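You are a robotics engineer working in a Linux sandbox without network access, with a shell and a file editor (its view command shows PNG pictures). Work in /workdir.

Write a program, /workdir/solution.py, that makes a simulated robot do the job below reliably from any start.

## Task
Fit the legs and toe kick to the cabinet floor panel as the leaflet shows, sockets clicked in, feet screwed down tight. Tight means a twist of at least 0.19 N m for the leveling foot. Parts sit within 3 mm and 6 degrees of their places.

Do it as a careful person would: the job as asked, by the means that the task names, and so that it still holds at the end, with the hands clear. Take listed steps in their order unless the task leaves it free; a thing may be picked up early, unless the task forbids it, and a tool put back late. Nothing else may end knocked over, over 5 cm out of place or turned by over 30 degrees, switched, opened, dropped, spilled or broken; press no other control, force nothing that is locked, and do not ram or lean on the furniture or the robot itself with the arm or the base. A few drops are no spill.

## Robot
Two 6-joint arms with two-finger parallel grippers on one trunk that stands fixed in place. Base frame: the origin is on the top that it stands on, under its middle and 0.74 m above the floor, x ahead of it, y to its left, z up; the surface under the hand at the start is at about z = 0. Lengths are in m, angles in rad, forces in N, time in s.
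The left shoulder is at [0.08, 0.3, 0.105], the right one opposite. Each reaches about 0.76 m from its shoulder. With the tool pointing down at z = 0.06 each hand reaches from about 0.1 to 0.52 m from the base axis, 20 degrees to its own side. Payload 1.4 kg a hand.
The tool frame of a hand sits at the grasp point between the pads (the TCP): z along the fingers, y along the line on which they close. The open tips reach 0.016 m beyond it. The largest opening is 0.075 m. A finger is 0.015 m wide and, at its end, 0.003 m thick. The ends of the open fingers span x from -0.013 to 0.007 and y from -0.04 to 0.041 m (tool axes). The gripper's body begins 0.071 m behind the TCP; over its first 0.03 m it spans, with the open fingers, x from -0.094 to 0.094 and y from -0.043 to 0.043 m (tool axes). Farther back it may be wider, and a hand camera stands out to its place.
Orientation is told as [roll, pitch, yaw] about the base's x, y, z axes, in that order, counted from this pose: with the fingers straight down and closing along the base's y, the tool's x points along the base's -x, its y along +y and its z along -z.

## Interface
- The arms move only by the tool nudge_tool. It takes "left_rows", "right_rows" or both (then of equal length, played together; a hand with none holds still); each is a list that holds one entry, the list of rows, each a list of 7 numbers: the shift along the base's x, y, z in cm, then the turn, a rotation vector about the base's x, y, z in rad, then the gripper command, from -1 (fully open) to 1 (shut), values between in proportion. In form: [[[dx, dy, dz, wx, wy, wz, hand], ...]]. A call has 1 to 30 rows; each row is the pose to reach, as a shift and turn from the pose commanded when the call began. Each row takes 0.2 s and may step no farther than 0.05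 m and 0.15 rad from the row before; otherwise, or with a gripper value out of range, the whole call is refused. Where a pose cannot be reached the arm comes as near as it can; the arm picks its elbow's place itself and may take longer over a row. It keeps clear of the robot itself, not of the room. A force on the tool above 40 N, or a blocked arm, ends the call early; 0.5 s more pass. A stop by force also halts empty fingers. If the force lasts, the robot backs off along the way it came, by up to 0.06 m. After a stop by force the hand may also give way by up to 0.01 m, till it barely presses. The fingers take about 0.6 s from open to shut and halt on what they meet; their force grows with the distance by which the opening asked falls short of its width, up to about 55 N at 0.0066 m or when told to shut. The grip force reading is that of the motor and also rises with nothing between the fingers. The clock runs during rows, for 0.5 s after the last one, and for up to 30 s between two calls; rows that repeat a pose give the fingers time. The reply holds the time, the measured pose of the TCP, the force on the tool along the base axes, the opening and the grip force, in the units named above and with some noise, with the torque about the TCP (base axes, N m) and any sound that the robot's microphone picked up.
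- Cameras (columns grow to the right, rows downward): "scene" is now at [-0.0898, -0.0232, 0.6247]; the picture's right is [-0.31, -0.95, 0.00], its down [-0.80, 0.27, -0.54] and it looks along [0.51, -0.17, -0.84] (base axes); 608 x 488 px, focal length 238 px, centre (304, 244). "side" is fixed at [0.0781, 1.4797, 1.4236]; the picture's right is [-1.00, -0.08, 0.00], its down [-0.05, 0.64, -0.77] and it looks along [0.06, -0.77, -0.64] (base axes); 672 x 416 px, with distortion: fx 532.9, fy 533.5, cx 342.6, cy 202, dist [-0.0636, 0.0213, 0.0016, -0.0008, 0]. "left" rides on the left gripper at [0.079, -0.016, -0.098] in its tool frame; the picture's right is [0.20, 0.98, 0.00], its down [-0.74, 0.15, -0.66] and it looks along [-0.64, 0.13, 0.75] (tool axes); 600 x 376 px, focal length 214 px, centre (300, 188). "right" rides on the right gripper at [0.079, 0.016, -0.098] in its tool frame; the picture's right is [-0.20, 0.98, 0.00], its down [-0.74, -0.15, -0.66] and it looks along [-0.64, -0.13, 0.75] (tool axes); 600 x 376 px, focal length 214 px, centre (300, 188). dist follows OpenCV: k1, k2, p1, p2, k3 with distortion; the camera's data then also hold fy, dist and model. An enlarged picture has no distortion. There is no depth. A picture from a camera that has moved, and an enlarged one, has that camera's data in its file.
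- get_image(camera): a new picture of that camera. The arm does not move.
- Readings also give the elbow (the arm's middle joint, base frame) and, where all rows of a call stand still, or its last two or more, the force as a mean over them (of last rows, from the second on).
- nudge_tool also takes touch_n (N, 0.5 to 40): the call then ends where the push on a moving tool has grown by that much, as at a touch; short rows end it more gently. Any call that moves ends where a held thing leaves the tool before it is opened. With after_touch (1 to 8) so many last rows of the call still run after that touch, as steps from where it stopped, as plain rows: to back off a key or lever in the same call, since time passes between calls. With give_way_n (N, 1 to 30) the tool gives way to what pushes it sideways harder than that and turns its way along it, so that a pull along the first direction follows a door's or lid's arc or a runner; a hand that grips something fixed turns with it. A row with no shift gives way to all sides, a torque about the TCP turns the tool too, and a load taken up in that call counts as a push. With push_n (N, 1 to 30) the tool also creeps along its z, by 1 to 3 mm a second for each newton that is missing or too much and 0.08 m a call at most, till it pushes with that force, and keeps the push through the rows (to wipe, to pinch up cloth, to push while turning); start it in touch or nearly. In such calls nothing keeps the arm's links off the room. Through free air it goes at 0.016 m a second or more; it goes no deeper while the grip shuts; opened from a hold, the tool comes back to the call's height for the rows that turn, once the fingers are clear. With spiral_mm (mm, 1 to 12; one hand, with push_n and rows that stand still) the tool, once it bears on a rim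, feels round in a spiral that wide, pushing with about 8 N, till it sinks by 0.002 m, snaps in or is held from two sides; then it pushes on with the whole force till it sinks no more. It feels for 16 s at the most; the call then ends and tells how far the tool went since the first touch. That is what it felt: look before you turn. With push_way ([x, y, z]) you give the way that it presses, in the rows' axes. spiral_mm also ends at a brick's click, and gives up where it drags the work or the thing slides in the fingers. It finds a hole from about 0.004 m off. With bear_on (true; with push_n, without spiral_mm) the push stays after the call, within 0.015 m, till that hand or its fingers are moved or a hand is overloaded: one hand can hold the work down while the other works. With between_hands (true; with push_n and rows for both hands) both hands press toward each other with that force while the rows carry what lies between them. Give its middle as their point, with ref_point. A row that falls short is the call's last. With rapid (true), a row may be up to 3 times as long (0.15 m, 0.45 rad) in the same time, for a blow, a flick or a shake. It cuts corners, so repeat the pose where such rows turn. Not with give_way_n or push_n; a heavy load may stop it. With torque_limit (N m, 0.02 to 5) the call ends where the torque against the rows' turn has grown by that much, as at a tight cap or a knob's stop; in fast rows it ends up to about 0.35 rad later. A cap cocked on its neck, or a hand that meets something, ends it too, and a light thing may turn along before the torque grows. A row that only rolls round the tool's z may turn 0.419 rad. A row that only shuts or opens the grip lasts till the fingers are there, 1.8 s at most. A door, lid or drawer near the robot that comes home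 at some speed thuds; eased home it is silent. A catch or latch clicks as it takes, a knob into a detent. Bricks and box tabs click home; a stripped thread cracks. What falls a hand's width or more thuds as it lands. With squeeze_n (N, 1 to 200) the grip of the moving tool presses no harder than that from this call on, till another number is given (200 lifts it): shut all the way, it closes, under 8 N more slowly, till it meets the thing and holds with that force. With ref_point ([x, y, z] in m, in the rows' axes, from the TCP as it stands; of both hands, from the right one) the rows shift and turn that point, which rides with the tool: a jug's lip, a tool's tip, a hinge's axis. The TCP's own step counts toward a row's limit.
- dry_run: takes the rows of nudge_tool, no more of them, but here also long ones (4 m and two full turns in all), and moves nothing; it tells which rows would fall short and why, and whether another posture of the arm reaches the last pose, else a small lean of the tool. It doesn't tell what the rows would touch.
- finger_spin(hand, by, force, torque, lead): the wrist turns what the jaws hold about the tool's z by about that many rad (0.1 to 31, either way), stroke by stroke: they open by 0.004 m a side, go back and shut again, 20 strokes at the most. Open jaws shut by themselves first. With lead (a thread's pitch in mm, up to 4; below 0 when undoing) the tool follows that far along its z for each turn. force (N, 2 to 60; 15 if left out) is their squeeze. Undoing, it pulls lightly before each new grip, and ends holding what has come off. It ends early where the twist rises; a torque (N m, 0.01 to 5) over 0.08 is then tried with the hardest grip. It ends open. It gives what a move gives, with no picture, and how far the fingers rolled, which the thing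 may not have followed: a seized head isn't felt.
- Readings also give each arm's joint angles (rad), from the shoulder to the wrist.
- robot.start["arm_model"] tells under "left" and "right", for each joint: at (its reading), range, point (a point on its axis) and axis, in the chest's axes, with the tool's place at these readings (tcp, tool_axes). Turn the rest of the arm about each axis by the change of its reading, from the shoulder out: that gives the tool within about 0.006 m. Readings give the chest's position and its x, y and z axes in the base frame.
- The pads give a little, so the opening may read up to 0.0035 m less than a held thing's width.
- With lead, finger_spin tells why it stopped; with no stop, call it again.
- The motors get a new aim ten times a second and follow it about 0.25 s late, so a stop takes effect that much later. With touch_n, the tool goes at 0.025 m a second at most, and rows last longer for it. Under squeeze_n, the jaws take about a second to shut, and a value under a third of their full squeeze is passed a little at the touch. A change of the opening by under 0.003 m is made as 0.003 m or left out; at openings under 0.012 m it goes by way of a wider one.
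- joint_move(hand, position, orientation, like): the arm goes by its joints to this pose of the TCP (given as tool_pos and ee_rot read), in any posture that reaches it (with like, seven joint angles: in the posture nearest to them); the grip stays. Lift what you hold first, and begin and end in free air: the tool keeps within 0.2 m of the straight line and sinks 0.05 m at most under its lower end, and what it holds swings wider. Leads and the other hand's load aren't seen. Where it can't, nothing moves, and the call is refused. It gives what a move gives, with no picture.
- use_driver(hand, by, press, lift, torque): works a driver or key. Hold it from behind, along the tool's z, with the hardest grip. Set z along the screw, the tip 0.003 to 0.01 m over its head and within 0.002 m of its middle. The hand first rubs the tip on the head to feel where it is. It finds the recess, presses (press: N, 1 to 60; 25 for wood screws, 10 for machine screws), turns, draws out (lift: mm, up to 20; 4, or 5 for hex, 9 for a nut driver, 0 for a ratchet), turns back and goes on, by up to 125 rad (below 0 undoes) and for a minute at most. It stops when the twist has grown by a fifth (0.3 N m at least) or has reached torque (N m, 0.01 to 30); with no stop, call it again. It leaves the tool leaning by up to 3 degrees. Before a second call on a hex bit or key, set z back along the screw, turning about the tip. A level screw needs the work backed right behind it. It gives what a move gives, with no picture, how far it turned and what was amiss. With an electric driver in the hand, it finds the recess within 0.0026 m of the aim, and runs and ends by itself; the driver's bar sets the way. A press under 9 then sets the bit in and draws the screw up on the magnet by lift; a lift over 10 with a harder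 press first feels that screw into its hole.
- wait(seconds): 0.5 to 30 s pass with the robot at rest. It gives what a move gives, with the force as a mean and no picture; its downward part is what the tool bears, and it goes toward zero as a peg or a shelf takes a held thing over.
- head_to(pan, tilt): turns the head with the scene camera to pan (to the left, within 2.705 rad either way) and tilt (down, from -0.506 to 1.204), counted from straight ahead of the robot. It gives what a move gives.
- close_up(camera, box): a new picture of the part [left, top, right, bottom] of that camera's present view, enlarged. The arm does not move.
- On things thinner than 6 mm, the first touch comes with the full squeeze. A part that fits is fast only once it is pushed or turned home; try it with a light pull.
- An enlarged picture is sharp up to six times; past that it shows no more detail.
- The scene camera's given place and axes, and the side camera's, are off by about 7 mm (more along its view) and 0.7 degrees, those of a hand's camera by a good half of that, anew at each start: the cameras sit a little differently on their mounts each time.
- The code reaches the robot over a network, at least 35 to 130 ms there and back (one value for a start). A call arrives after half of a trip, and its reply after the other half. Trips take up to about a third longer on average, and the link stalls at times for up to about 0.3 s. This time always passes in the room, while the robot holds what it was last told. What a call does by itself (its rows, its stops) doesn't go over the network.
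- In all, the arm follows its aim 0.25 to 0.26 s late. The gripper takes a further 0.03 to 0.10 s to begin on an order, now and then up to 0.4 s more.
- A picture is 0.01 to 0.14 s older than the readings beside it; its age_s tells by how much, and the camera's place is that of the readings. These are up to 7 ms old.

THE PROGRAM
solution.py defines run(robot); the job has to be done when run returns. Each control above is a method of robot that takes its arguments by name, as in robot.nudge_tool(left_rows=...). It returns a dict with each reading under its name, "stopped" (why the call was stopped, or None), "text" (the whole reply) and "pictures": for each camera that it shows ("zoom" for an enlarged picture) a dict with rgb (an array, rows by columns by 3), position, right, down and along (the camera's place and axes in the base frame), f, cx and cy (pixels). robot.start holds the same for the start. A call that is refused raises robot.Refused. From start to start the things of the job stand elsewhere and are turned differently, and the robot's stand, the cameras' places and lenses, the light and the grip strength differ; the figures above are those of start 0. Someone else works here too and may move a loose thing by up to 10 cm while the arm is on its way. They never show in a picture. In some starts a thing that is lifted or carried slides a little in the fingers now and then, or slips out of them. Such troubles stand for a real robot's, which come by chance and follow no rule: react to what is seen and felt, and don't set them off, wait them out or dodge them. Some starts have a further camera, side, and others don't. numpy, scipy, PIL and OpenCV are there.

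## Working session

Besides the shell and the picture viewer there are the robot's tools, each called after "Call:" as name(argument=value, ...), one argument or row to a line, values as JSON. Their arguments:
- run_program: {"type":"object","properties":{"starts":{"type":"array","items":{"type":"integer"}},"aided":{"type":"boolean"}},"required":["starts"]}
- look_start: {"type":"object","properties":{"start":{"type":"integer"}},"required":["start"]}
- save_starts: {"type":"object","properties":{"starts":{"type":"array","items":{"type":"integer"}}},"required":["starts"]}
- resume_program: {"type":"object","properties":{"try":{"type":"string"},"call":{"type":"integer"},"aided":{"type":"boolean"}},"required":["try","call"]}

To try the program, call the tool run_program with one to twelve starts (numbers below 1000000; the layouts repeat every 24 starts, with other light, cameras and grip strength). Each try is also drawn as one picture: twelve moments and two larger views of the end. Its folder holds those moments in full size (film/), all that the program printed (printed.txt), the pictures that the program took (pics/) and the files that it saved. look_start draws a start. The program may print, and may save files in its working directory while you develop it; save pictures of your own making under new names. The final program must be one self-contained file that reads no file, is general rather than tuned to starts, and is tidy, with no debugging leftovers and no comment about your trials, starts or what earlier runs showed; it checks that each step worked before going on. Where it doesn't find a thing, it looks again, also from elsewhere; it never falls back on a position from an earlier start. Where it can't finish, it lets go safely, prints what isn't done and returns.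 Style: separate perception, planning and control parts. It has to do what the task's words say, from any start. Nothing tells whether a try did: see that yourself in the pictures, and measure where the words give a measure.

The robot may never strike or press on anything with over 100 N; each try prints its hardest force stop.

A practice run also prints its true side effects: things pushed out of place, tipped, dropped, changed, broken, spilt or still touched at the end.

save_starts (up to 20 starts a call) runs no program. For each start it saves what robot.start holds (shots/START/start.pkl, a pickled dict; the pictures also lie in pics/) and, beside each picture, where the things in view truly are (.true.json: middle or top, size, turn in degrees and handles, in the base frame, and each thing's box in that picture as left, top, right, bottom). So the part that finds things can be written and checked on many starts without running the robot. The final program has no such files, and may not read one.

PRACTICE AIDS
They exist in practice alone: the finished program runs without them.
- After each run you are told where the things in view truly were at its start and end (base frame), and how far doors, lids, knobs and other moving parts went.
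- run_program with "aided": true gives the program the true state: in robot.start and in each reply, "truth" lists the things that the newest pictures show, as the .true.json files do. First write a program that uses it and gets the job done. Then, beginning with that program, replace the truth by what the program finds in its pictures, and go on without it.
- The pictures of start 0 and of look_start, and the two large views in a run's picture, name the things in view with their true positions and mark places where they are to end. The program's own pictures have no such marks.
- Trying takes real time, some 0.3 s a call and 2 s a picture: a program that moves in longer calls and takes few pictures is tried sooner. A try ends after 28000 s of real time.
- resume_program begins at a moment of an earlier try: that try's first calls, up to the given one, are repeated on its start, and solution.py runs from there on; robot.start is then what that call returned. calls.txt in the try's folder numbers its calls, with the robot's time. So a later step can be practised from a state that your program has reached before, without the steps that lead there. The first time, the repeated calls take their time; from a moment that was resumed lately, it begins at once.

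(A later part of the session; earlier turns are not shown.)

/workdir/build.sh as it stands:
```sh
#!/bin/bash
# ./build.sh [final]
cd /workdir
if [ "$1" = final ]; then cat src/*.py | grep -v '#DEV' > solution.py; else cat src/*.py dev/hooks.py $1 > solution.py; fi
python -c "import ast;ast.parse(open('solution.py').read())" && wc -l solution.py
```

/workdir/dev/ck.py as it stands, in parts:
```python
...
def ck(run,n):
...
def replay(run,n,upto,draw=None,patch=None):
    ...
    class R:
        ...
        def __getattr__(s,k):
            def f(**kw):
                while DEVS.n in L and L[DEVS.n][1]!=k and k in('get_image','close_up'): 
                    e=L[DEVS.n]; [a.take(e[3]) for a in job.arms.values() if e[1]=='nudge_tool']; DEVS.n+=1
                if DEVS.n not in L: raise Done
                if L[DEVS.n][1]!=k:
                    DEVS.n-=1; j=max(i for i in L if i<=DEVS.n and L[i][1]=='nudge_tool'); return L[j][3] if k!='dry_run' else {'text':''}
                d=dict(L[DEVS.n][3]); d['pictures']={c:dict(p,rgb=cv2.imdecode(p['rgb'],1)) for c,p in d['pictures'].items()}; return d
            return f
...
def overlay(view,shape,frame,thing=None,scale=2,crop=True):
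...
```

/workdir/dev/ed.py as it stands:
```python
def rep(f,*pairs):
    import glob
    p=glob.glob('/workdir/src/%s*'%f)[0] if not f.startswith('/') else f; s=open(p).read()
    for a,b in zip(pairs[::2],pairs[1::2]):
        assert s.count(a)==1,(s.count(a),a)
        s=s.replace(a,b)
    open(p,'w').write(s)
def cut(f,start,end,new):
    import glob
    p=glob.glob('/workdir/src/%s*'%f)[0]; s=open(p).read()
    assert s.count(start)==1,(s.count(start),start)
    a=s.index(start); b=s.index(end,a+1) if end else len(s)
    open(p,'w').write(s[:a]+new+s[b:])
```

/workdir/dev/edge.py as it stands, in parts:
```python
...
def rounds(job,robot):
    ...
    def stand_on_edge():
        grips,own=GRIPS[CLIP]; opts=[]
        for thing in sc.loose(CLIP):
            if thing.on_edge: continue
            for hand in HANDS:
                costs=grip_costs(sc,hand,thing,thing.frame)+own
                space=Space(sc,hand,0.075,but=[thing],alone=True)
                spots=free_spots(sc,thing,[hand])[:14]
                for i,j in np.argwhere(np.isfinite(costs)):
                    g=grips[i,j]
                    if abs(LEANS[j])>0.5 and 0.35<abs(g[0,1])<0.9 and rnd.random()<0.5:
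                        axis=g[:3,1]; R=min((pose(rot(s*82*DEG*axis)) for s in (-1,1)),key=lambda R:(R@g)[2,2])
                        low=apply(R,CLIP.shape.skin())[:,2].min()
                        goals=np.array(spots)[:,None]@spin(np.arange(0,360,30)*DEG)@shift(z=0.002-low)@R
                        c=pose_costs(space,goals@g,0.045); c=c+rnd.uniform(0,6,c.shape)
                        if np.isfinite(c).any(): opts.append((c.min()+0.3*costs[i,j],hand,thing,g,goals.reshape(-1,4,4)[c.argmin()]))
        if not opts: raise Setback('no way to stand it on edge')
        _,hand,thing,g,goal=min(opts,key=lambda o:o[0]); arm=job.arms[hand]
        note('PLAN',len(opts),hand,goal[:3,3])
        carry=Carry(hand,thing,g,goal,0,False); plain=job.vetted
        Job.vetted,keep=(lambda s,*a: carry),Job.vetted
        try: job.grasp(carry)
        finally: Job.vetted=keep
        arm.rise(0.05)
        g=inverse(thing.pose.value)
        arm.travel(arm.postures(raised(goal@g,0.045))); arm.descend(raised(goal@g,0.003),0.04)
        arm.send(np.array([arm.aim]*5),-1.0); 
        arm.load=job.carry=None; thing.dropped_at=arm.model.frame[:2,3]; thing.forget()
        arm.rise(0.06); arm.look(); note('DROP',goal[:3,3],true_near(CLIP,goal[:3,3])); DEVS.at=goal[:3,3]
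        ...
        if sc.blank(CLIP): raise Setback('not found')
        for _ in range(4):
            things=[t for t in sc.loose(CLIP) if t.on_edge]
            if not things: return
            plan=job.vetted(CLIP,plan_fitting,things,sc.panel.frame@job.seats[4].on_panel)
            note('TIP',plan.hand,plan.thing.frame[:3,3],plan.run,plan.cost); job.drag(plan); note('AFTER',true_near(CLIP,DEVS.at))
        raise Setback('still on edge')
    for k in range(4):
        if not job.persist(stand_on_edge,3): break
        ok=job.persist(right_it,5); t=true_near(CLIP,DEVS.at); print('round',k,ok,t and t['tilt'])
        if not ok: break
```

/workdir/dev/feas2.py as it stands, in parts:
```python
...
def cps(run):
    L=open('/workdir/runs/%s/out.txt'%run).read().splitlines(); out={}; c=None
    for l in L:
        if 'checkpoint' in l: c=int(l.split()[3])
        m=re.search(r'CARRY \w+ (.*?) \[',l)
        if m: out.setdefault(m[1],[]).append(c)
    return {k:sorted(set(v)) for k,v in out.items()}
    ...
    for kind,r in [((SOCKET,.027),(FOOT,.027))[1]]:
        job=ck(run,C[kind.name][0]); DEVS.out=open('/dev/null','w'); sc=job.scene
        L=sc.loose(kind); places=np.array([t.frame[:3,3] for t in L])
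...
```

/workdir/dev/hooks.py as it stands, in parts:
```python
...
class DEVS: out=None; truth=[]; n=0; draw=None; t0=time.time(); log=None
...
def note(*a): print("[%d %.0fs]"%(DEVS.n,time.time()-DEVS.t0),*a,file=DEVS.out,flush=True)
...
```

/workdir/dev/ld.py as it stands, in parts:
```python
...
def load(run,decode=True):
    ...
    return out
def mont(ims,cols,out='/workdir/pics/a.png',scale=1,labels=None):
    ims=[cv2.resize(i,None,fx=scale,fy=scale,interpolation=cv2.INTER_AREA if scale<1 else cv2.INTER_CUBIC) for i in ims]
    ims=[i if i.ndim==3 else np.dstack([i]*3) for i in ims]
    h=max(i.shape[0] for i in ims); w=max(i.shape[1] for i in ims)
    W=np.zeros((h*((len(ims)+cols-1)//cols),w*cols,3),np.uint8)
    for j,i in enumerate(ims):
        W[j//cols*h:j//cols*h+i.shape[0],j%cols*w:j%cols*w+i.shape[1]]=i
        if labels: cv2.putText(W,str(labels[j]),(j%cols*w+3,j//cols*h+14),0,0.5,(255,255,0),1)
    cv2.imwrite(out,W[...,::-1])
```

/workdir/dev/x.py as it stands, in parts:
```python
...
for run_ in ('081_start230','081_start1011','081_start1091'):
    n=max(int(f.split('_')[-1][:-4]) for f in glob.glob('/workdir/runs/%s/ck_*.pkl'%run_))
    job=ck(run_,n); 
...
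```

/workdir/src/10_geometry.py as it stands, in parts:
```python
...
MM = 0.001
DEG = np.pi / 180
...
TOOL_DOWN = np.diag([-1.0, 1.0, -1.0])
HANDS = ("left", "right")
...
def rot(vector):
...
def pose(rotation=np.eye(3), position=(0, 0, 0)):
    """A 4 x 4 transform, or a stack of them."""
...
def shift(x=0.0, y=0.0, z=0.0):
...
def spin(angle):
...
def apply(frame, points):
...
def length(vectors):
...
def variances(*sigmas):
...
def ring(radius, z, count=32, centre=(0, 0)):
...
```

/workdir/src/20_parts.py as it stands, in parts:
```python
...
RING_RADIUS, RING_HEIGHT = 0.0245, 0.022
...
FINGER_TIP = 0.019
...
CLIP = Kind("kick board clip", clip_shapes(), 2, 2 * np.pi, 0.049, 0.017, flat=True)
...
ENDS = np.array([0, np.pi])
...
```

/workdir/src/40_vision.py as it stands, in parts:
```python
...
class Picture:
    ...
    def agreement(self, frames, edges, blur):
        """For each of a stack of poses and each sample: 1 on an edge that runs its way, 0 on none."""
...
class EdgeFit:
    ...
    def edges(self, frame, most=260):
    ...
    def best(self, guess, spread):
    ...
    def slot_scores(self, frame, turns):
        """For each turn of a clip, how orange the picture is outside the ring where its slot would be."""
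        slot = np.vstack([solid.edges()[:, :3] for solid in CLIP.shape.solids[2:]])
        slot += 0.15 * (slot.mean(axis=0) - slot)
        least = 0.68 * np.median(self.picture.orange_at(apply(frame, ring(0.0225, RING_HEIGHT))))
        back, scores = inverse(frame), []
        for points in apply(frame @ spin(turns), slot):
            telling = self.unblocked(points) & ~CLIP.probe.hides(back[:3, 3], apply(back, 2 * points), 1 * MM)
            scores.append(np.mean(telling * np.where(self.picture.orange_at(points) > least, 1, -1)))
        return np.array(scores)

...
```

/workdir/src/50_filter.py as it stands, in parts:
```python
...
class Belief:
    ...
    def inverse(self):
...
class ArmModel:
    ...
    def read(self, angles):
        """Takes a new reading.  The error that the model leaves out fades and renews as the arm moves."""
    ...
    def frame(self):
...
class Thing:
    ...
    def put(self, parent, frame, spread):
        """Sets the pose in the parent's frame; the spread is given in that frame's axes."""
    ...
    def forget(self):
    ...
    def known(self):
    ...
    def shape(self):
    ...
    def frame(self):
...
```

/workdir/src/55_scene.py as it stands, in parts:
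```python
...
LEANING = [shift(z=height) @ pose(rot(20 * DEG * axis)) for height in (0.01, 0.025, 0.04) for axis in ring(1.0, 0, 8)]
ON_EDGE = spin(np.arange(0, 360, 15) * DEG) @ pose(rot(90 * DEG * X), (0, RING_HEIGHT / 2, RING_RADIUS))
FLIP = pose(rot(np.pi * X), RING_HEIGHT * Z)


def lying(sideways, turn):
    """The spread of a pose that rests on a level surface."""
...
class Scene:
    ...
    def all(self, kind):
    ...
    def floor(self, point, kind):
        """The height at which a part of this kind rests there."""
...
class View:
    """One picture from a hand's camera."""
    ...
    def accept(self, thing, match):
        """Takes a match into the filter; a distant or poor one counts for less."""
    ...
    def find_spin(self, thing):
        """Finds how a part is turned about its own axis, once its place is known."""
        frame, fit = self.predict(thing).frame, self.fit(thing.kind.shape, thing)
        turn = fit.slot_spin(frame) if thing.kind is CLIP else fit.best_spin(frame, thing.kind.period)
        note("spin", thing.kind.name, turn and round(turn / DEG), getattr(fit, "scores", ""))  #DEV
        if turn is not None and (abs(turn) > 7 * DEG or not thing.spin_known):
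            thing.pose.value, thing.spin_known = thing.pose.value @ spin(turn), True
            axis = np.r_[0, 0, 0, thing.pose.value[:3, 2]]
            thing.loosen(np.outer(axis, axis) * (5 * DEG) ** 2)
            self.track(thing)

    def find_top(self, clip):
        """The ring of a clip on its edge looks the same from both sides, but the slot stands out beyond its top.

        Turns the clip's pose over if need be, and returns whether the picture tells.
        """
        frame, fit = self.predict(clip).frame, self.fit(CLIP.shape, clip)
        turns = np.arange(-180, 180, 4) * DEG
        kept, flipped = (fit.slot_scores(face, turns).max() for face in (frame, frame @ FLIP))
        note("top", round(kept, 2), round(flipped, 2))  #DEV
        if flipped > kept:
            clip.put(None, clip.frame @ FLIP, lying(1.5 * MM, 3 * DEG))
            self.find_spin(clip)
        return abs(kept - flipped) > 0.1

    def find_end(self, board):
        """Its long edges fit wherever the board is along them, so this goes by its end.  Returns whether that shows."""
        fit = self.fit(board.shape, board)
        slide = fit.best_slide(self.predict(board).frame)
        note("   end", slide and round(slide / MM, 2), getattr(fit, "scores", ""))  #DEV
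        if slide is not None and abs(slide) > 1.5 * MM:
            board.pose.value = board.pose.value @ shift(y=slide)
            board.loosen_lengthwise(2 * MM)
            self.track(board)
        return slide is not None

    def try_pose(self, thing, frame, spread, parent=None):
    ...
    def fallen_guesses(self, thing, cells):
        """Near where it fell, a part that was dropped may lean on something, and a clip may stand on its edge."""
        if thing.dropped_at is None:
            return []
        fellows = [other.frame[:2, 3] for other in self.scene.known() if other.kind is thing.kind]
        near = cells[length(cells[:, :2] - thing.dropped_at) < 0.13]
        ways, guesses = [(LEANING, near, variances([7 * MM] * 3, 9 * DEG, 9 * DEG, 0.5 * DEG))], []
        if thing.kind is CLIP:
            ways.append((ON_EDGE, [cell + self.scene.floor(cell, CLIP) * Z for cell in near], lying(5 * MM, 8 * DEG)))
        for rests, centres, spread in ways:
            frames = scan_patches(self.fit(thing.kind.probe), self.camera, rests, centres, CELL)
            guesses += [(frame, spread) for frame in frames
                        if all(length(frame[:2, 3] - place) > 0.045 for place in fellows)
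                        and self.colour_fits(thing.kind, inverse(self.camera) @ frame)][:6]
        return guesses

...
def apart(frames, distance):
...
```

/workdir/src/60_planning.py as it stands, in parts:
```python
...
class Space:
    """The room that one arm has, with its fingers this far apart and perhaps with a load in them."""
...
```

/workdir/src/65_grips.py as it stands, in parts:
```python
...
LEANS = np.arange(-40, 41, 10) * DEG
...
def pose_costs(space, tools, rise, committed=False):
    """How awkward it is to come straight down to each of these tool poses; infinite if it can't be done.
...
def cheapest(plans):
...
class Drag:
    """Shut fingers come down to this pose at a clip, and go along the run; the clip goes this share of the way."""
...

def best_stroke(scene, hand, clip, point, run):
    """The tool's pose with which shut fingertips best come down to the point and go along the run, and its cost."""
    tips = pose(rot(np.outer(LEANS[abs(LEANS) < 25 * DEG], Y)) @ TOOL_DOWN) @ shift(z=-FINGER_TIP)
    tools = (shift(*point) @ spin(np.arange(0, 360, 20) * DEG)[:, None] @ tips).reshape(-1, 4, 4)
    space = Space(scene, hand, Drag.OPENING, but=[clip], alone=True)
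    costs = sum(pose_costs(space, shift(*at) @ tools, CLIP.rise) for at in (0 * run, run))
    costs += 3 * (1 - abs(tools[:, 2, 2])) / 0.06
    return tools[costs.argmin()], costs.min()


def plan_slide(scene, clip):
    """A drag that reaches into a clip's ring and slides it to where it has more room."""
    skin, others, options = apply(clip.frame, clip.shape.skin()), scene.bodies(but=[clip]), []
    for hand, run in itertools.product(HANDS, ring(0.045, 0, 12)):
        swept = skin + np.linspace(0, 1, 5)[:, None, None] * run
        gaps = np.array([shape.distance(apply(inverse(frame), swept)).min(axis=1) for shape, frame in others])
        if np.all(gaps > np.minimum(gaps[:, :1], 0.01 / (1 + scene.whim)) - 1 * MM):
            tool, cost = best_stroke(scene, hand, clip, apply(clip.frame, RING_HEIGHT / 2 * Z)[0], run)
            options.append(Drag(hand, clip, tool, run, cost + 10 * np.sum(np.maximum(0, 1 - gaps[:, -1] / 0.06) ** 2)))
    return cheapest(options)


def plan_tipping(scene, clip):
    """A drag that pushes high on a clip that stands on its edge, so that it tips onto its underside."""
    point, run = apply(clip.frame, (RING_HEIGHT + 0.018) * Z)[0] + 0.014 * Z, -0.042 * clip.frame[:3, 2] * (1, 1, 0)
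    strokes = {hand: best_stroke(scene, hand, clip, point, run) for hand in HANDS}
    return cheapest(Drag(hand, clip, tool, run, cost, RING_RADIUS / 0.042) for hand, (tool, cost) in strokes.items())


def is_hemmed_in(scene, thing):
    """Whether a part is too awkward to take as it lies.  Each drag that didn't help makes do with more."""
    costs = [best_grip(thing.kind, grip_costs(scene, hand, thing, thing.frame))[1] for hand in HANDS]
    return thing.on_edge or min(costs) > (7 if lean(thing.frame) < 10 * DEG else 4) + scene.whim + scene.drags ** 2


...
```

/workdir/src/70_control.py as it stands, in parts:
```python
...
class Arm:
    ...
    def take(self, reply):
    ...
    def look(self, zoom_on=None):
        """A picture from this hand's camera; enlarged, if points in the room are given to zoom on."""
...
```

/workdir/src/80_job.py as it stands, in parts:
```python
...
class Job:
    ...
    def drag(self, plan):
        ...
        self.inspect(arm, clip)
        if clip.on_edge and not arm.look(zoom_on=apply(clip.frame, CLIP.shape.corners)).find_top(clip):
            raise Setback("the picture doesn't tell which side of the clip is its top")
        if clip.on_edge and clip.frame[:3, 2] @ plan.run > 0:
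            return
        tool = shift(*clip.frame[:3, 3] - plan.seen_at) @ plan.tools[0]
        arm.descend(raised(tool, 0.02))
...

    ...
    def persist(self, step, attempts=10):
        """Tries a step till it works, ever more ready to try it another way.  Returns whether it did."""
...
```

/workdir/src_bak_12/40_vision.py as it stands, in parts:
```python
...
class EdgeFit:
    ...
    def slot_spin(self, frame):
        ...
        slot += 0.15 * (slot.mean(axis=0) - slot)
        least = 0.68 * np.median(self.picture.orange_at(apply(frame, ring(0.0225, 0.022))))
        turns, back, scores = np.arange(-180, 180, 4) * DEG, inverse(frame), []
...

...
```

```bash
cd /workdir; for s in 230 1011 1091; do echo == $s; awk '/DROP/{f=1} f' runs/082_start$s/out.txt | grep -E "DROP|TIP|AFTER|top |SETBACK|FOUND kick|spin kick|FORGET" | sed -E "s/'name': 'kick board clip', //; s/'size': \[[^]]*\], //; s/'foot_top_z.*//" | cut -c1-170; done
```

```text
== 230
[51 108s] DROP [0.42 0.26 0.06] {'centre': [0.386, 0.276, 0.038], 'yaw': 34.0, 'tilt': 90, 
[67 160s]     FOUND kick board clip q 0.57 n 112 s 0.7 d 0.38 [387 282  25] True err [ 21.6   1.  -13.5] yaw 89.2 tilt 90/90.1
[67 160s] spin kick board clip None 
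[67 160s] TIP left [0.39 0.28 0.02] [-0.02  0.04  0.  ] 1.6114828606557579
[71 167s] SETBACK the kick board clip is not where it was 
[85 209s]     FOUND kick board clip q 0.55 n 112 s 13.1 d 0.32 [377 170  26] True err [-28.4   5.2  22.8] yaw -24.4 tilt 0/10.3
[85 209s] spin kick board clip 12 
[88 216s] SETBACK the kick board clip is not where it was 
[90 219s]     FOUND kick board clip q 0.54 n 101 s 2.4 d 0.15 [378 275  24] True err [ 11.3  -8.2 -13.6] yaw 83.6 tilt 90/90.3
[90 219s] spin kick board clip 40 
[91 221s] spin kick board clip 28 
[104 251s] DROP [0.42 0.26 0.06] {'centre': [0.384, 0.288, 0.038], 'yaw': 32.0, 'tilt': 90, 
[107 257s] FORGET kick board clip [0.38 0.27 0.02]
[107 260s]     FOUND kick board clip q 0.75 n 112 s 0.2 d 0.38 [449 337   0] True err [ 6.1  7.2 -0.1] yaw 62.0 tilt 0/0.0
[107 260s] spin kick board clip -68 
[107 260s]     FOUND kick board clip q 0.54 n 75 s 4.5 d 0.34 [407 276  25] True err [ 42.8 -17.1 -13.1] yaw 89.2 tilt 90/90.0
[107 260s] spin kick board clip -88 
[107 260s] TIP left [0.41 0.28 0.02] [-0.02  0.04  0.  ] 1.8952197128155333
[111 266s] SETBACK the kick board clip is not where it was 
[113 272s]     FOUND kick board clip q 0.47 n 72 s 0.1 d 0.34 [393 279  25] True err [-11.1  -3.1 -13.5] yaw 88.6 tilt 90/90.0
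[113 273s] spin kick board clip None 
[113 273s] TIP left [0.39 0.28 0.02] [ 0.02 -0.04 -0.  ] 1.4424641620948349
[117 278s] spin kick board clip -80 
[118 280s] top 0.4 0.2
[125 291s] spin kick board clip -88 
[125 291s] AFTER {'centre': [0.412, 0.245, 0.015], 'yaw': 33.0, 'tilt': 0, 
[129 297s] spin kick board clip 0.0 
[141 325s] DROP [ 0.1  -0.06  0.06] {'centre': [0.124, -0.029, 0.022], 'yaw': -62.0, 'tilt': 90, 
[144 333s]     FOUND kick board clip q 0.66 n 112 s 2.5 d 0.29 [114 -15  24] True err [-15.9  -5.6   2.4] yaw -89.5 tilt 90/90.3
[144 333s] spin kick board clip None 
[144 333s] TIP right [ 0.11 -0.01  0.02] [0.04 0.02 0.  ] 6.222628584957149
[149 345s] spin kick board clip 0.0 
[150 347s] top 0.77 0.91
[150 347s] spin kick board clip -8 
[150 347s] AFTER {'centre': [0.124, -0.029, 0.022], 'yaw': -62.0, 'tilt': 90, 
[150 347s] TIP right [ 0.1  -0.03  0.02] [-0.04 -0.02 -0.  ] 1.261187282397009
[154 352s] spin kick board clip -4 
[155 353s] top 0.93 0.66
[162 365s] spin kick board clip 12 
[162 365s] AFTER {'centre': [0.094, -0.048, 0.015], 'yaw': -140.0, 'tilt': 0, 
[166 374s] spin kick board clip 0.0 
[178 400s] DROP [0.42 0.26 0.06] {'centre': [0.41, 0.29, 0.022], 'yaw': 35.0, 'tilt': 90, 
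[180 406s]     FOUND kick board clip q 0.64 n 112 s 23.8 d 0.31 [426 282  24] True err [-4.5 -4.4  2.5] yaw -90.0 tilt 90/90.1
[180 407s] spin kick board clip -12 
[180 407s] TIP left [0.43 0.28 0.02] [ 0.02 -0.03  0.  ] 1.273548077205258
[184 412s] spin kick board clip -8 
[185 413s] top 0.81 0.64
[192 423s] spin kick board clip -12 
[192 423s] AFTER {'centre': [0.427, 0.264, 0.015], 'yaw': 116.0, 'tilt': 0, 
== 1011
[82 179s] DROP [ 0.12 -0.14  0.06] {'centre': [0.146, -0.13, 0.022], 'yaw': -54.0, 'tilt': 90, 
[85 187s]     FOUND kick board clip q 0.60 n 112 s 1.7 d 0.33 [ 150 -150   24] True err [7.3 0.2 2.4] yaw -89.1 tilt 90/90.0
[85 187s] spin kick board clip -12 
[87 190s] TIP right [ 0.15 -0.15  0.02] [-0.03 -0.03  0.  ] 2.965689859189043
[92 198s] spin kick board clip 4 
[93 199s] top 0.84 0.62
[100 211s] SETBACK the kick board clip is not where it was 
[102 216s]     FOUND kick board clip q 0.62 n 76 s 3.0 d 0.33 [ 115 -166   24] True err [5.8 0.8 2.4] yaw -89.3 tilt 90/89.9
[102 216s] spin kick board clip -8 
[104 218s] TIP right [ 0.12 -0.17  0.02] [-0.04 -0.02 -0.  ] 2.2478071811246876
[108 222s] spin kick board clip 4 
[109 223s] top 0.93 0.7
[116 233s] spin kick board clip -8 
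[116 233s] AFTER {'centre': [0.084, -0.158, 0.015], 'yaw': 11.0, 'tilt': 0, 
[116 233s] SETBACK no way to stand it on edge 
[120 239s] spin kick board clip 0.0 
[132 269s] DROP [ 0.12 -0.06  0.06] {'centre': [0.14, -0.047, 0.022], 'yaw': -61.0, 'tilt': 90, 
[134 276s]     FOUND kick board clip q 0.65 n 76 s 0.9 d 0.33 [158 -56  24] True err [ 10.7 -28.2   2.4] yaw 87.9 tilt 90/89.9
[134 276s] spin kick board clip -160 
[134 277s] TIP left [ 0.16 -0.06  0.02] [ 0.04  0.02 -0.  ] 1.6425845521044438
[138 284s] spin kick board clip 12 
[139 285s] top 0.35 0.78
[139 285s] spin kick board clip -4 
[139 285s] AFTER {'centre': [0.14, -0.047, 0.022], 'yaw': -61.0, 'tilt': 90, 
[139 285s] TIP left [ 0.14 -0.07  0.02] [-0.04 -0.02  0.  ] 0.9858123598378923
[143 288s] spin kick board clip 0.0 
[144 289s] top 0.95 0.68
[151 301s] SETBACK the kick board clip is not where it was 
[154 312s]     FOUND kick board clip q 0.71 n 76 s 3.4 d 0.38 [118 -73  25] True err [  4.8 -29.4   2.5] yaw -85.4 tilt 90/90.0
[154 313s] spin kick board clip -164 
[154 313s] TIP right [ 0.12 -0.07  0.02] [ 0.04  0.01 -0.  ] 1.9835696272005428
[158 320s] spin kick board clip None 
[159 322s] top 0.1 0.62
[159 322s] spin kick board clip 16 
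[159 322s] AFTER {'centre': [0.104, -0.062, 0.022], 'yaw': -75.0, 'tilt': 90, 
[159 322s] TIP right [ 0.1  -0.08  0.02] [-0.04 -0.01  0.  ] 0.9947980886369441
[163 325s] spin kick board clip -4 
[164 326s] top 0.84 0.51
[171 338s] SETBACK the kick board clip is not where it was 
[173 346s]     FOUND kick board clip q 0.68 n 112 s 1.0 d 0.28 [ 50 -83  24] True err [4.8 0.2 2.4] yaw -89.9 tilt 90/90.0
[173 346s] spin kick board clip -8 
[173 346s] TIP right [ 0.05 -0.08  0.02] [-0.04  0.01  0.  ] 2.6227937889785826
[177 356s] spin kick board clip 32 
[178 357s] top 0.73 0.74
[178 357s] spin kick board clip 0.0 
[178 357s] SETBACK the picture doesn't tell which side of the clip is its top 
[178 357s] TIP right [ 0.07 -0.09  0.02] [ 0.04 -0.01 -0.  ] 4.0493358762695735
[182 362s] spin kick board clip 16 
[183 364s] top 0.73 0.89
[183 364s] spin kick board clip -24 
[183 364s] AFTER {'centre': [0.062, -0.071, 0.022], 'yaw': -99.0, 'tilt': 90, 
[183 365s] TIP right [ 0.05 -0.08  0.02] [-0.04  0.01  0.  ] 2.0666457107718568
[187 369s] spin kick board clip 36 
[188 370s] top 0.68 0.56
[195 382s] spin kick board clip -40 
[195 382s] AFTER {'centre': [0.033, -0.063, 0.015], 'yaw': -49.0, 'tilt': 0, 
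[195 382s] SETBACK no way to stand it on edge 
[197 385s] SETBACK joint 4 at its end (1 is at the shoulder) 
[197 385s] SETBACK no way to stand it on edge 
== 1091
[56 129s] DROP [0.3  0.14 0.07] {'centre': [0.263, 0.13, 0.04], 'yaw': 129.0, 'tilt': 90, 
[58 136s]     FOUND kick board clip q 0.66 n 111 s 4.1 d 0.30 [268 148  42] True err [ 2.1 -2.5  2.4] yaw 88.4 tilt 90/90.0
[58 136s] spin kick board clip -8 
[58 137s] TIP left [0.27 0.15 0.04] [0.03 0.03 0.  ] 1.6264617515187947
[62 144s] spin kick board clip 4 
[63 145s] top 0.43 0.51
[63 145s] spin kick board clip -4 
[63 145s] SETBACK the picture doesn't tell which side of the clip is its top 
[64 146s] TIP left [0.25 0.13 0.04] [-0.03 -0.03 -0.  ] 1.2988501651976514
[70 152s] spin kick board clip -4 
[71 153s] top 0.39 0.8
[71 153s] spin kick board clip 4 
[71 153s] AFTER {'centre': [0.263, 0.13, 0.04], 'yaw': 129.0, 'tilt': 90, 
[71 153s] TIP left [0.27 0.15 0.04] [0.03 0.03 0.  ] 1.2847457219212588
[75 157s] spin kick board clip 4 
[76 158s] top 0.44 0.58
[76 158s] spin kick board clip -4 
[76 158s] AFTER {'centre': [0.263, 0.13, 0.04], 'yaw': 129.0, 'tilt': 90, 
[76 159s] TIP left [0.25 0.13 0.04] [-0.03 -0.03 -0.  ] 1.2823864876959798
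[80 163s] spin kick board clip -4 
[81 163s] top 0.35 0.77
[81 164s] spin kick board clip 4 
[81 164s] AFTER {'centre': [0.263, 0.13, 0.04], 'yaw': 129.0, 'tilt': 90, 
[81 164s] TIP left [0.27 0.15 0.04] [0.03 0.03 0.  ] 1.2775639556137728
[85 167s] spin kick board clip 4 
[86 168s] top 0.51 0.59
[86 168s] spin kick board clip -4 
[86 168s] SETBACK the picture doesn't tell which side of the clip is its top 
[87 169s] TIP left [0.25 0.13 0.04] [-0.03 -0.03 -0.  ] 1.2771484875542083
[93 174s] spin kick board clip -4 
[94 175s] top 0.35 0.77
[94 175s] spin kick board clip 4 
[94 175s] AFTER {'centre': [0.263, 0.13, 0.04], 'yaw': 129.0, 'tilt': 90, 
[94 175s] TIP left [0.27 0.15 0.04] [0.03 0.03 0.  ] 1.2785826681189023
[98 179s] spin kick board clip 4 
[99 180s] top 0.43 0.57
[99 180s] spin kick board clip -4 
[99 180s] AFTER {'centre': [0.263, 0.13, 0.04], 'yaw': 129.0, 'tilt': 90, 
[99 180s] TIP left [0.25 0.13 0.04] [-0.03 -0.03 -0.  ] 1.2701152214388378
[103 183s] spin kick board clip -4 
[104 184s] top 0.35 0.76
[104 185s] spin kick board clip 4 
[104 185s] AFTER {'centre': [0.263, 0.13, 0.04], 'yaw': 129.0, 'tilt': 90, 
[104 185s] TIP left [0.27 0.15 0.04] [0.03 0.03 0.  ] 1.2718323500998925
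[108 188s] spin kick board clip 4 
[109 189s] top 0.49 0.59
[109 189s] spin kick board clip -4 
[109 189s] SETBACK the picture doesn't tell which side of the clip is its top 
[110 190s] TIP left [0.25 0.13 0.04] [-0.03 -0.03 -0.  ] 1.2748858998382155
[116 196s] spin kick board clip -4 
[117 197s] top 0.35 0.77
[117 197s] spin kick board clip 4 
[117 197s] AFTER {'centre': [0.263, 0.13, 0.04], 'yaw': 129.0, 'tilt': 90, 
[117 197s] TIP left [0.27 0.15 0.04] [0.03 0.03 0.  ] 1.2738147741920827
[121 201s] spin kick board clip 4 
[122 202s] top 0.46 0.57
[122 202s] spin kick board clip -4 
[122 202s] AFTER {'centre': [0.263, 0.13, 0.04], 'yaw': 129.0, 'tilt': 90, 
[122 202s] TIP left [0.25 0.13 0.04] [-0.03 -0.03 -0.  ] 1.272483178741597
[126 206s] spin kick board clip -4 
[127 207s] top 0.35 0.77
[127 207s] spin kick board clip 4 
[127 207s] AFTER {'centre': [0.263, 0.13, 0.04], 'yaw': 129.0, 'tilt': 90, 
[127 207s] TIP left [0.27 0.15 0.04] [0.03 0.03 0.  ] 1.2649835591365002
[131 211s] spin kick board clip 4 
[132 212s] top 0.45 0.58
[132 212s] spin kick board clip -4 
[132 212s] AFTER {'centre': [0.263, 0.13, 0.04], 'yaw': 129.0, 'tilt': 90, 
[132 212s] SETBACK still on edge 
[133 213s] TIP left [0.25 0.13 0.04] [-0.03 -0.03 -0.  ] 1.2744790039102498
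[139 219s] spin kick board clip -4 
[140 220s] top 0.35 0.77
[140 220s] spin kick board clip 4 
[140 220s] AFTER {'centre': [0.263, 0.13, 0.04], 'yaw': 129.0, 'tilt': 90, 
[140 220s] TIP left [0.27 0.15 0.04] [0.03 0.03 0.  ] 1.2696926566685678
[144 224s] spin kick board clip 4 
[145 225s] top 0.5 0.58
[145 225s] spin kick board clip -4 
[145 225s] SETBACK the picture doesn't tell which side of the clip is its top 
```

```bash
cd /workdir/dev; cat ld.py; cat > top.py <<'E'
from ck import *
import re
rows=[]; ims=[]
for run_ in sys.argv[1:]:
    L={e[0]:e for e in load(run_,False)}
    cks=sorted(int(f.split('_')[-1][:-4]) for f in glob.glob('/workdir/runs/%s/ck_*.pkl'%run_))
    ns=[int(m) for m in re.findall(r'\[(\d+) \d+s\] top ',open('/workdir/runs/%s/out.txt'%run_).read())][:9]
    for n in ns:
        job=ck(run_,max(c for c in cks if c<n)); DEVS.out=open('/dev/null','w'); sc=job.scene
        e=L[n]; hand=e[2]['camera']; job.arms[hand].take(L[max(i for i in L if i<n and L[i][1]=='nudge_tool')][3])
        t=[t for t in e[3]['truth'] if t['name']==CLIP.name and t['tilt']>60] or [t for t in L[n-2][3]['truth'] if t['name']==CLIP.name and t['tilt']>60]
        if not t or t[0]['centre'][2] in (0.038,): continue
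        t=t[0]; p=e[3]['pictures']['zoom']; p=dict(p,rgb=cv2.imdecode(p['rgb'],1))
        clip=min(sc.all(CLIP),key=lambda c:length(c.frame[:3,3]-t['centre']) if c.known else 0.05); clip.forget()
        v=View(sc,hand,p); best=None
        for side in (9.5,170.5):
            f=shift(*t['centre'])@spin((t['yaw']+180)*DEG)@pose(rot(90*DEG*X))@spin(-side*DEG)@shift(-0.0143,0,-0.015)
            clip.spin_known=True; m=v.try_pose(clip,f,variances([3*MM]*3,[2*DEG]*3))
            if m and (best is None or m.quality>best.quality): best=m
        fit=v.fit(CLIP.shape,clip); out=[]
        for F in (pose(),FLIP):
            m=fit.best(best.frame@F,variances([0.7*MM]*3,[2*DEG]*3))
            ed=fit.edges(m.frame,10**4); sl=ed[ed[:,0]>0.03]
            out+=[m.quality, v.picture.agreement(m.frame[None],sl,1.0).mean(), fit.slot_scores(m.frame,np.arange(-12,13,4)*DEG).max()]
            ims.append(cv2.resize(overlay(v,CLIP.shape,m.frame,clip,1),(200,200)))
        print(run_,n,'q %.2f/%.2f  slot edges %.2f/%.2f  orange %.2f/%.2f'%tuple(out[i] for i in (0,3,1,4,2,5)))
ims=ims[-24:]; ims+=[ims[0]*0]*(-len(ims)%6)
cv2.imwrite('/workdir/pics/a.png',np.vstack([np.hstack(ims[i:i+6]) for i in range(0,len(ims),6)])[...,::-1])
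E
python top.py 082_start230 082_start1011 082_start1091
```

```text
import pickle, cv2, numpy as np, glob
np.set_printoptions(precision=4,suppress=True,linewidth=160)
def load(run,decode=True):
    out=[]; f=open(glob.glob(f'/workdir/runs/{run}/log.pkl')[0],'rb')
    while True:
        try: e=pickle.load(f)
        except Exception: break
        if decode:
            for p in e[3]['pictures'].values(): p['rgb']=cv2.imdecode(p['rgb'],1)
        out.append(e)
    return out
def mont(ims,cols,out='/workdir/pics/a.png',scale=1,labels=None):
    ims=[cv2.resize(i,None,fx=scale,fy=scale,interpolation=cv2.INTER_AREA if scale<1 else cv2.INTER_CUBIC) for i in ims]
    ims=[i if i.ndim==3 else np.dstack([i]*3) for i in ims]
    h=max(i.shape[0] for i in ims); w=max(i.shape[1] for i in ims)
    W=np.zeros((h*((len(ims)+cols-1)//cols),w*cols,3),np.uint8)
    for j,i in enumerate(ims):
        W[j//cols*h:j//cols*h+i.shape[0],j%cols*w:j%cols*w+i.shape[1]]=i
        if labels: cv2.putText(W,str(labels[j]),(j%cols*w+3,j//cols*h+14),0,0.5,(255,255,0),1)
    cv2.imwrite(out,W[...,::-1])
082_start230 150 q 0.78/0.52  slot edges 0.81/0.21  orange 0.92/0.78
082_start230 155 q 0.80/0.52  slot edges 0.84/0.25  orange 0.94/0.62
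082_start230 185 q 0.83/0.56  slot edges 0.88/0.38  orange 0.81/0.66
082_start1011 93 q 0.79/0.54  slot edges 0.84/0.30  orange 0.83/0.61
082_start1011 109 q 0.80/0.53  slot edges 0.83/0.26  orange 0.93/0.62
082_start1011 139 q 0.79/0.61  slot edges 0.79/0.36  orange 0.84/0.37
082_start1011 144 q 0.74/0.54  slot edges 0.79/0.36  orange 0.98/0.73
082_start1011 159 q 0.78/0.61  slot edges 0.85/0.24  orange 0.65/0.10
082_start1011 164 q 0.80/0.60  slot edges 0.87/0.33  orange 0.79/0.51
082_start1011 178 q 0.77/0.56  slot edges 0.87/0.26  orange 0.59/0.62
082_start1011 183 q 0.78/0.51  slot edges 0.82/0.22  orange 0.88/0.76
082_start1011 188 q 0.75/0.54  slot edges 0.86/0.26  orange 0.60/0.61
082_start1091 63 q 0.73/0.56  slot edges 0.78/0.27  orange 0.43/0.49
082_start1091 71 q 0.72/0.48  slot edges 0.82/0.25  orange 0.80/0.39
082_start1091 76 q 0.74/0.50  slot edges 0.75/0.14  orange 0.44/0.60
082_start1091 81 q 0.70/0.49  slot edges 0.77/0.27  orange 0.80/0.39
082_start1091 86 q 0.74/0.52  slot edges 0.78/0.08  orange 0.52/0.60
082_start1091 94 q 0.70/0.46  slot edges 0.77/0.25  orange 0.80/0.39
082_start1091 99 q 0.75/0.58  slot edges 0.76/0.34  orange 0.42/0.56
082_start1091 104 q 0.72/0.47  slot edges 0.80/0.19  orange 0.80/0.39
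082_start1091 109 q 0.75/0.52  slot edges 0.76/0.00  orange 0.49/0.61
```

```bash
cd /workdir; cp src_bak_12/40_vision.py src/; cd dev; cat > e1.py <<'E'
from ed import *
rep('40','ring(0.0225, 0.022))))','ring(0.0225, RING_HEIGHT))))')
rep('55','''ON_EDGE = spin(np.arange(0, 360, 15) * DEG) @ pose(rot(90 * DEG * X), (0, RING_HEIGHT / 2, RING_RADIUS))
FLIP = pose(rot(np.pi * X), RING_HEIGHT * Z)
''','''ON_EDGE = pose(rot(90 * DEG * X), (0, RING_HEIGHT / 2, RING_RADIUS)) @ spin(np.array([-9.5, 189.5]) * DEG)
''',
'''            ways.append((ON_EDGE, [cell + self.scene.floor(cell, CLIP) * Z for cell in near], lying(5 * MM, 8 * DEG)))
''','''            on_floor = [cell + self.scene.floor(cell, CLIP) * Z for cell in near]
            ways.append((spin(np.arange(0, 360, 15) * DEG) @ ON_EDGE[0], on_floor, lying(5 * MM, 8 * DEG)))
''',
'''once its place is known."""
''','''once its place is known."""
        if thing.on_edge:
            return self.find_rest(thing)
''')
cut('55','    def find_top(self','    def find_end(self','''    def find_rest(self, clip):
        """A clip on its edge rests in one of four ways, which only its slot tells apart."""
        under, axis = apply(clip.frame, RING_HEIGHT / 2 * Z)[0] - RING_RADIUS * Z, clip.frame[:3, 2]
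        frames = shift(*under) @ spin(np.arctan2(axis[0], -axis[1]) + ENDS)[:, None] @ ON_EDGE
        fit, spread = self.fit(CLIP.shape, clip), variances([1 * MM] * 3, [2.5 * DEG] * 3)
        matches = [fit.best(inverse(self.camera) @ frame, spread) for frame in frames.reshape(-1, 4, 4)]
        qualities = np.array([match.quality if match else 0 for match in matches])
        note("top", qualities)  #DEV
        best, rival = np.argsort(-qualities)[:2]
        clip.spin_known = qualities[best] > max(0.5, qualities[rival] + 0.07)
        if clip.spin_known:
            clip.put(None, frames.reshape(-1, 4, 4)[best], lying(1.5 * MM, 3 * DEG))
            self.accept(clip, matches[best])

''')
cut('65','def best_stroke','def plan_slide','''def best_stroke(scene, hand, clip, point, run):
    """The tool's pose with which shut fingertips best come down to the point and go along the run, and its cost."""
    tips = pose(rot(np.outer(LEANS[abs(LEANS) < 25 * DEG], Y)) @ TOOL_DOWN) @ shift(z=-FINGER_TIP)
    tools = (shift(*point) @ spin(np.arange(0, 360, 20) * DEG)[:, None] @ tips).reshape(-1, 4, 4)
    costs = 3 * (1 - abs(tools[:, 2, 2])) / 0.06 + scene.random.uniform(0, scene.whim, len(tools))
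    for at, touched in ((0 * run, [] if clip.on_edge else [clip]), (run, [clip])):
        costs += pose_costs(Space(scene, hand, Drag.OPENING, but=touched, alone=True), shift(*at) @ tools, CLIP.rise)
    return tools[costs.argmin()], costs.min()


''')
cut('65','def plan_tipping','def is_hemmed_in','''def plan_tipping(scene, clip):
    """A drag that tips a clip from its edge onto its underside.  It rises, so that the pads' friction helps."""
    point, run = apply(clip.frame, (RING_HEIGHT + 0.018) * Z)[0] + 2 * MM * Z, 0.021 * Z - 0.042 * clip.frame[:3, 2]
    strokes = {hand: best_stroke(scene, hand, clip, point, run) for hand in HANDS}
    return cheapest(Drag(hand, clip, tool, run, cost, RING_RADIUS / 0.042) for hand, (tool, cost) in strokes.items())


''')
rep('80','''        if clip.on_edge and not arm.look(zoom_on=apply(clip.frame, CLIP.shape.corners)).find_top(clip):
''','''        if clip.on_edge and not clip.spin_known:
''','''        if clip.on_edge and clip.frame[:3, 2] @ plan.run > 0:
            return
''','''        if clip.on_edge and clip.frame[:3, 2] @ plan.run > 0:  # from close by it faces the other way
            return
''')
s=open('edge.py').read().replace("0.35<abs(g[0,1])<0.9 and rnd.random()<0.5","0.35<abs(g[0,1])<0.9").replace("abs(LEANS[j])>0.5","abs(LEANS[j])>0.5").replace("job.persist(stand_on_edge,3)","job.persist(stand_on_edge,4)")
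open('edge.py','w').write(s)
E
python e1.py; cd ..; ./build.sh dev/edge.py; awk 'length>120 && !/#DEV/' src/*.py; sed -n '/def drag/,/assembling/p' src/80_job.py
```

```text
2804 solution.py
    def drag(self, plan):
        arm, clip = self.arms[plan.hand], plan.thing
        self.make_way(arm)
        arm.set_grip(grip_command(plan.OPENING))
        arm.travel(arm.postures(raised(plan.tools[0], CLIP.rise)))
        self.inspect(arm, clip)
        if clip.on_edge and not clip.spin_known:
            raise Setback("the picture doesn't tell which side of the clip is its top")
        if clip.on_edge and clip.frame[:3, 2] @ plan.run > 0:  # from close by it faces the other way
            return
        tool = shift(*clip.frame[:3, 3] - plan.seen_at) @ plan.tools[0]
        arm.descend(raised(tool, 0.02))
        arm.descend(tool)
        arm.move(shift(*1.25 * plan.run) @ tool, pace=0.005)
        slid = shift(*plan.share * plan.run) @ clip.frame
        clip.put(None, standing(slid, self.scene.floor(slid[:3, 3] * (1, 1, 0), CLIP)), lying(6 * MM, 2 * DEG))
        clip.spin_known = False
        self.scene.drags += 1
        arm.move(shift(*plan.run) @ tool)
        arm.rise(CLIP.rise)
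        self.inspect(arm, clip)

    # ---- assembling
```

Call:
run_program(
  starts=[1011,1091,1055,1043],
  aided=true,
)

```text
start 1011: the program ran to its end; ended at 405 s after 190 calls; force stops 0; side effects: none; picture: runs/083_start1011/film.png
truly, at the start (base frame, m): leg post middle [0.21, -0.425, 0.057], turned -90.0 degrees; leg post middle [0.28, -0.425, 0.057], turned -90.0 degrees; leg post middle [0.35, -0.425, 0.057], turned -90.0 degrees; leg post middle [0.42, -0.425, 0.057], turned -90.0 degrees; kick board clip middle [0.383, 0.155, 0.015], turned -98.0 degrees; kick board clip middle [0.486, 0.231, 0.015], turned -94.0 degrees; toe kick board middle [0.365, 0.08, 0.042], turned 0.0 degrees; leg socket middle [0.122, 0.125, 0.019], turned -91.0 degrees; leveling foot middle [0.106, -0.465, 0.02], turned -71.0 degrees; leg socket middle [0.135, 0.214, 0.019], turned -70.0 degrees; leveling foot middle [0.192, -0.537, 0.02], turned -100.0 degrees; leg socket middle [0.263, 0.159, 0.019], turned -62.0 degrees; leveling foot middle [0.298, -0.516, 0.02], turned -79.0 degrees; leg socket middle [0.291, 0.249, 0.019], turned -32.0 degrees; leveling foot middle [0.29, -0.605, 0.02], turned -83.0 degrees; screw box middle [0.358, -0.891, 0.238], turned -86.0 degrees
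truly, at the end (base frame, m): leg post middle [0.21, -0.425, 0.057], turned -90.0 degrees; leg post middle [0.28, -0.425, 0.057], turned -90.0 degrees; leg post middle [0.35, -0.425, 0.057], turned -90.0 degrees; leg post middle [0.42, -0.425, 0.057], turned -90.0 degrees; kick board clip middle [0.392, 0.213, 0.015], turned 81.0 degrees; kick board clip middle [0.283, -0.257, 0.056], turned 90.0 degrees; toe kick board middle [0.365, 0.08, 0.042], turned 0.0 degrees; leg socket middle [0.122, 0.125, 0.019], turned -91.0 degrees; leveling foot middle [0.106, -0.465, 0.02], turned -71.0 degrees; leg socket middle [0.135, 0.214, 0.019], turned -70.0 degrees; leveling foot middle [0.192, -0.537, 0.02], turned -100.0 degrees; leg socket middle [0.263, 0.159, 0.019], turned -62.0 degrees; leveling foot middle [0.298, -0.516, 0.02], turned -79.0 degrees; leg socket middle [0.291, 0.249, 0.019], turned -32.0 degrees; leveling foot middle [0.29, -0.605, 0.02], turned -83.0 degrees; cabinet floor panel middle [0.3, -0.17, 0.009], turned -90.0 degrees
round 0 True 0
round 1 True 0
Setback: not found
Setback: the kick board clip is not where it was
round 2 True 90
Setback: the kick board clip is not where it was
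Setback: no way to stand it on edge
Setback: no way to stand it on edge
Setback: no way to stand it on edge

start 1091: the program ran to its end; ended at 361 s after 172 calls; force stops 0; side effects: none; picture: runs/083_start1091/film.png
truly, at the start (base frame, m): leg post middle [0.21, -0.225, 0.057], turned -90.0 degrees; leg post middle [0.28, -0.225, 0.057], turned -90.0 degrees; leg post middle [0.35, -0.225, 0.057], turned -90.0 degrees; leg post middle [0.42, -0.225, 0.057], turned -90.0 degrees; kick board clip middle [0.356, 0.35, 0.015], turned -95.0 degrees; kick board clip middle [0.39, 0.475, 0.015], turned -87.0 degrees; toe kick board middle [0.365, 0.28, 0.042], turned 0.0 degrees; leg socket middle [0.183, 0.339, 0.019], turned -100.0 degrees; leveling foot middle [0.13, -0.222, 0.02], turned -91.0 degrees; leg socket middle [0.196, 0.488, 0.019], turned -44.0 degrees; leveling foot middle [0.206, -0.321, 0.02], turned -100.0 degrees; leg socket middle [0.27, 0.369, 0.019], turned -83.0 degrees; leveling foot middle [0.412, -0.33, 0.02], turned -113.0 degrees; leg socket middle [0.294, 0.469, 0.019], turned -59.0 degrees; leveling foot middle [0.257, -0.436, 0.02], turned -94.0 degrees; cabinet floor panel middle [0.3, 0.03, 0.009], turned -90.0 degrees
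truly, at the end (base frame, m): leg post middle [0.21, -0.225, 0.057], turned -90.0 degrees; leg post middle [0.28, -0.225, 0.057], turned -90.0 degrees; leg post middle [0.35, -0.225, 0.057], turned -90.0 degrees; leg post middle [0.42, -0.225, 0.057], turned -90.0 degrees; kick board clip middle [0.224, 0.009, 0.033], turned 52.0 degrees; kick board clip middle [0.31, 0.11, 0.04], turned -8.0 degrees; toe kick board middle [0.365, 0.28, 0.042], turned 0.0 degrees; leg socket middle [0.183, 0.339, 0.019], turned -100.0 degrees; leveling foot middle [0.13, -0.222, 0.02], turned -91.0 degrees; leg socket middle [0.196, 0.488, 0.019], turned -44.0 degrees; leveling foot middle [0.206, -0.321, 0.02], turned -100.0 degrees; leg socket middle [0.27, 0.369, 0.019], turned -83.0 degrees; leveling foot middle [0.412, -0.33, 0.02], turned -113.0 degrees; leg socket middle [0.294, 0.469, 0.019], turned -59.0 degrees; leveling foot middle [0.257, -0.436, 0.02], turned -94.0 degrees; cabinet floor panel middle [0.3, 0.03, 0.009], turned -90.0 degrees
Setback: the kick board clip is not where it was
round 0 True 0
Setback: the kick board clip is not where it was
Setback: the kick board clip is not where it was
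Setback: the kick board clip is not where it was
Setback: the kick board clip is not where it was
Setback: the kick board clip is not where it was
round 1 False 90

start 1055: the program ran to its end; ended at 276 s after 132 calls; force stops 0; side effects: none; picture: runs/083_start1055/film.png
truly, at the start (base frame, m): leg post middle [0.21, -0.425, 0.057], turned -90.0 degrees; leg post middle [0.28, -0.425, 0.057], turned -90.0 degrees; leg post middle [0.35, -0.425, 0.057], turned -90.0 degrees; leg post middle [0.42, -0.425, 0.057], turned -90.0 degrees; kick board clip middle [0.483, 0.17, 0.015], turned -86.0 degrees; kick board clip middle [0.516, 0.259, 0.015], turned -86.0 degrees; toe kick board middle [0.365, 0.08, 0.042], turned 0.0 degrees; leg socket middle [0.19, 0.174, 0.019], turned -99.0 degrees; leveling foot middle [0.084, -0.509, 0.02], turned -65.0 degrees; leg socket middle [0.088, 0.123, 0.019], turned -64.0 degrees; leveling foot middle [0.146, -0.627, 0.02], turned -45.0 degrees; leg socket middle [0.293, 0.159, 0.019], turned -74.0 degrees; leveling foot middle [0.248, -0.512, 0.02], turned -76.0 degrees; leg socket middle [0.271, 0.275, 0.019], turned -89.0 degrees; leveling foot middle [0.352, -0.536, 0.02], turned -41.0 degrees; screw box middle [0.358, -0.891, 0.238], turned -86.0 degrees
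truly, at the end (base frame, m): leg post middle [0.21, -0.425, 0.057], turned -90.0 degrees; leg post middle [0.28, -0.425, 0.057], turned -90.0 degrees; leg post middle [0.35, -0.425, 0.057], turned -90.0 degrees; leg post middle [0.42, -0.425, 0.057], turned -90.0 degrees; kick board clip middle [0.374, 0.119, 0.015], turned 78.0 degrees; kick board clip middle [0.372, 0.235, 0.015], turned 78.0 degrees; toe kick board middle [0.365, 0.08, 0.042], turned 0.0 degrees; leg socket middle [0.19, 0.174, 0.019], turned -99.0 degrees; leveling foot middle [0.084, -0.509, 0.02], turned -65.0 degrees; leg socket middle [0.088, 0.123, 0.019], turned -64.0 degrees; leveling foot middle [0.146, -0.627, 0.02], turned -45.0 degrees; leg socket middle [0.293, 0.159, 0.019], turned -74.0 degrees; leveling foot middle [0.248, -0.512, 0.02], turned -76.0 degrees; leg socket middle [0.271, 0.275, 0.019], turned -89.0 degrees; leveling foot middle [0.352, -0.536, 0.02], turned -41.0 degrees; cabinet floor panel middle [0.3, -0.17, 0.009], turned -90.0 degrees
round 0 True 0
round 1 True 0
round 2 True 0
Setback: no way to stand it on edge
Setback: no way to stand it on edge
Setback: no way to stand it on edge
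Setback: no way to stand it on edge

start 1043: the program ran to its end; ended at 402 s after 183 calls; force stops 0; side effects: none; picture: runs/083_start1043/film.png
truly, at the start (base frame, m): leg post middle [0.21, -0.225, 0.057], turned -90.0 degrees; leg post middle [0.28, -0.225, 0.057], turned -90.0 degrees; leg post middle [0.35, -0.225, 0.057], turned -90.0 degrees; leg post middle [0.42, -0.225, 0.057], turned -90.0 degrees; kick board clip middle [0.356, 0.35, 0.015], turned -95.0 degrees; kick board clip middle [0.39, 0.475, 0.015], turned -87.0 degrees; toe kick board middle [0.365, 0.28, 0.042], turned 0.0 degrees; leg socket middle [0.183, 0.339, 0.019], turned -100.0 degrees; leveling foot middle [0.13, -0.222, 0.02], turned -91.0 degrees; leg socket middle [0.196, 0.488, 0.019], turned -44.0 degrees; leveling foot middle [0.206, -0.321, 0.02], turned -100.0 degrees; leg socket middle [0.27, 0.369, 0.019], turned -83.0 degrees; leveling foot middle [0.412, -0.33, 0.02], turned -113.0 degrees; leg socket middle [0.294, 0.469, 0.019], turned -59.0 degrees; leveling foot middle [0.257, -0.436, 0.02], turned -94.0 degrees; cabinet floor panel middle [0.3, 0.03, 0.009], turned -90.0 degrees
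truly, at the end (base frame, m): leg post middle [0.21, -0.225, 0.057], turned -90.0 degrees; leg post middle [0.28, -0.225, 0.057], turned -90.0 degrees; leg post middle [0.35, -0.225, 0.057], turned -90.0 degrees; leg post middle [0.42, -0.225, 0.057], turned -90.0 degrees; kick board clip middle [0.359, 0.138, 0.04], turned 11.0 degrees; kick board clip middle [0.256, 0.012, 0.033], turned 51.0 degrees; toe kick board middle [0.365, 0.28, 0.042], turned 0.0 degrees; leg socket middle [0.183, 0.339, 0.019], turned -100.0 degrees; leveling foot middle [0.13, -0.222, 0.02], turned -91.0 degrees; leg socket middle [0.196, 0.488, 0.019], turned -44.0 degrees; leveling foot middle [0.206, -0.321, 0.02], turned -100.0 degrees; leg socket middle [0.27, 0.369, 0.019], turned -83.0 degrees; leveling foot middle [0.412, -0.33, 0.02], turned -113.0 degrees; leg socket middle [0.294, 0.469, 0.019], turned -59.0 degrees; leveling foot middle [0.257, -0.436, 0.02], turned -94.0 degrees; cabinet floor panel middle [0.3, 0.03, 0.009], turned -90.0 degrees
Setback: the kick board clip is not where it was
round 0 True 0
Setback: the kick board clip is not where it was
Setback: the kick board clip is not where it was
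Setback: the kick board clip is not where it was
Setback: the kick board clip is not where it was
round 1 True 90
Setback: no way to stand it on edge
Setback: no way to stand it on edge
Setback: no way to stand it on edge
Setback: no way to stand it on edge
```

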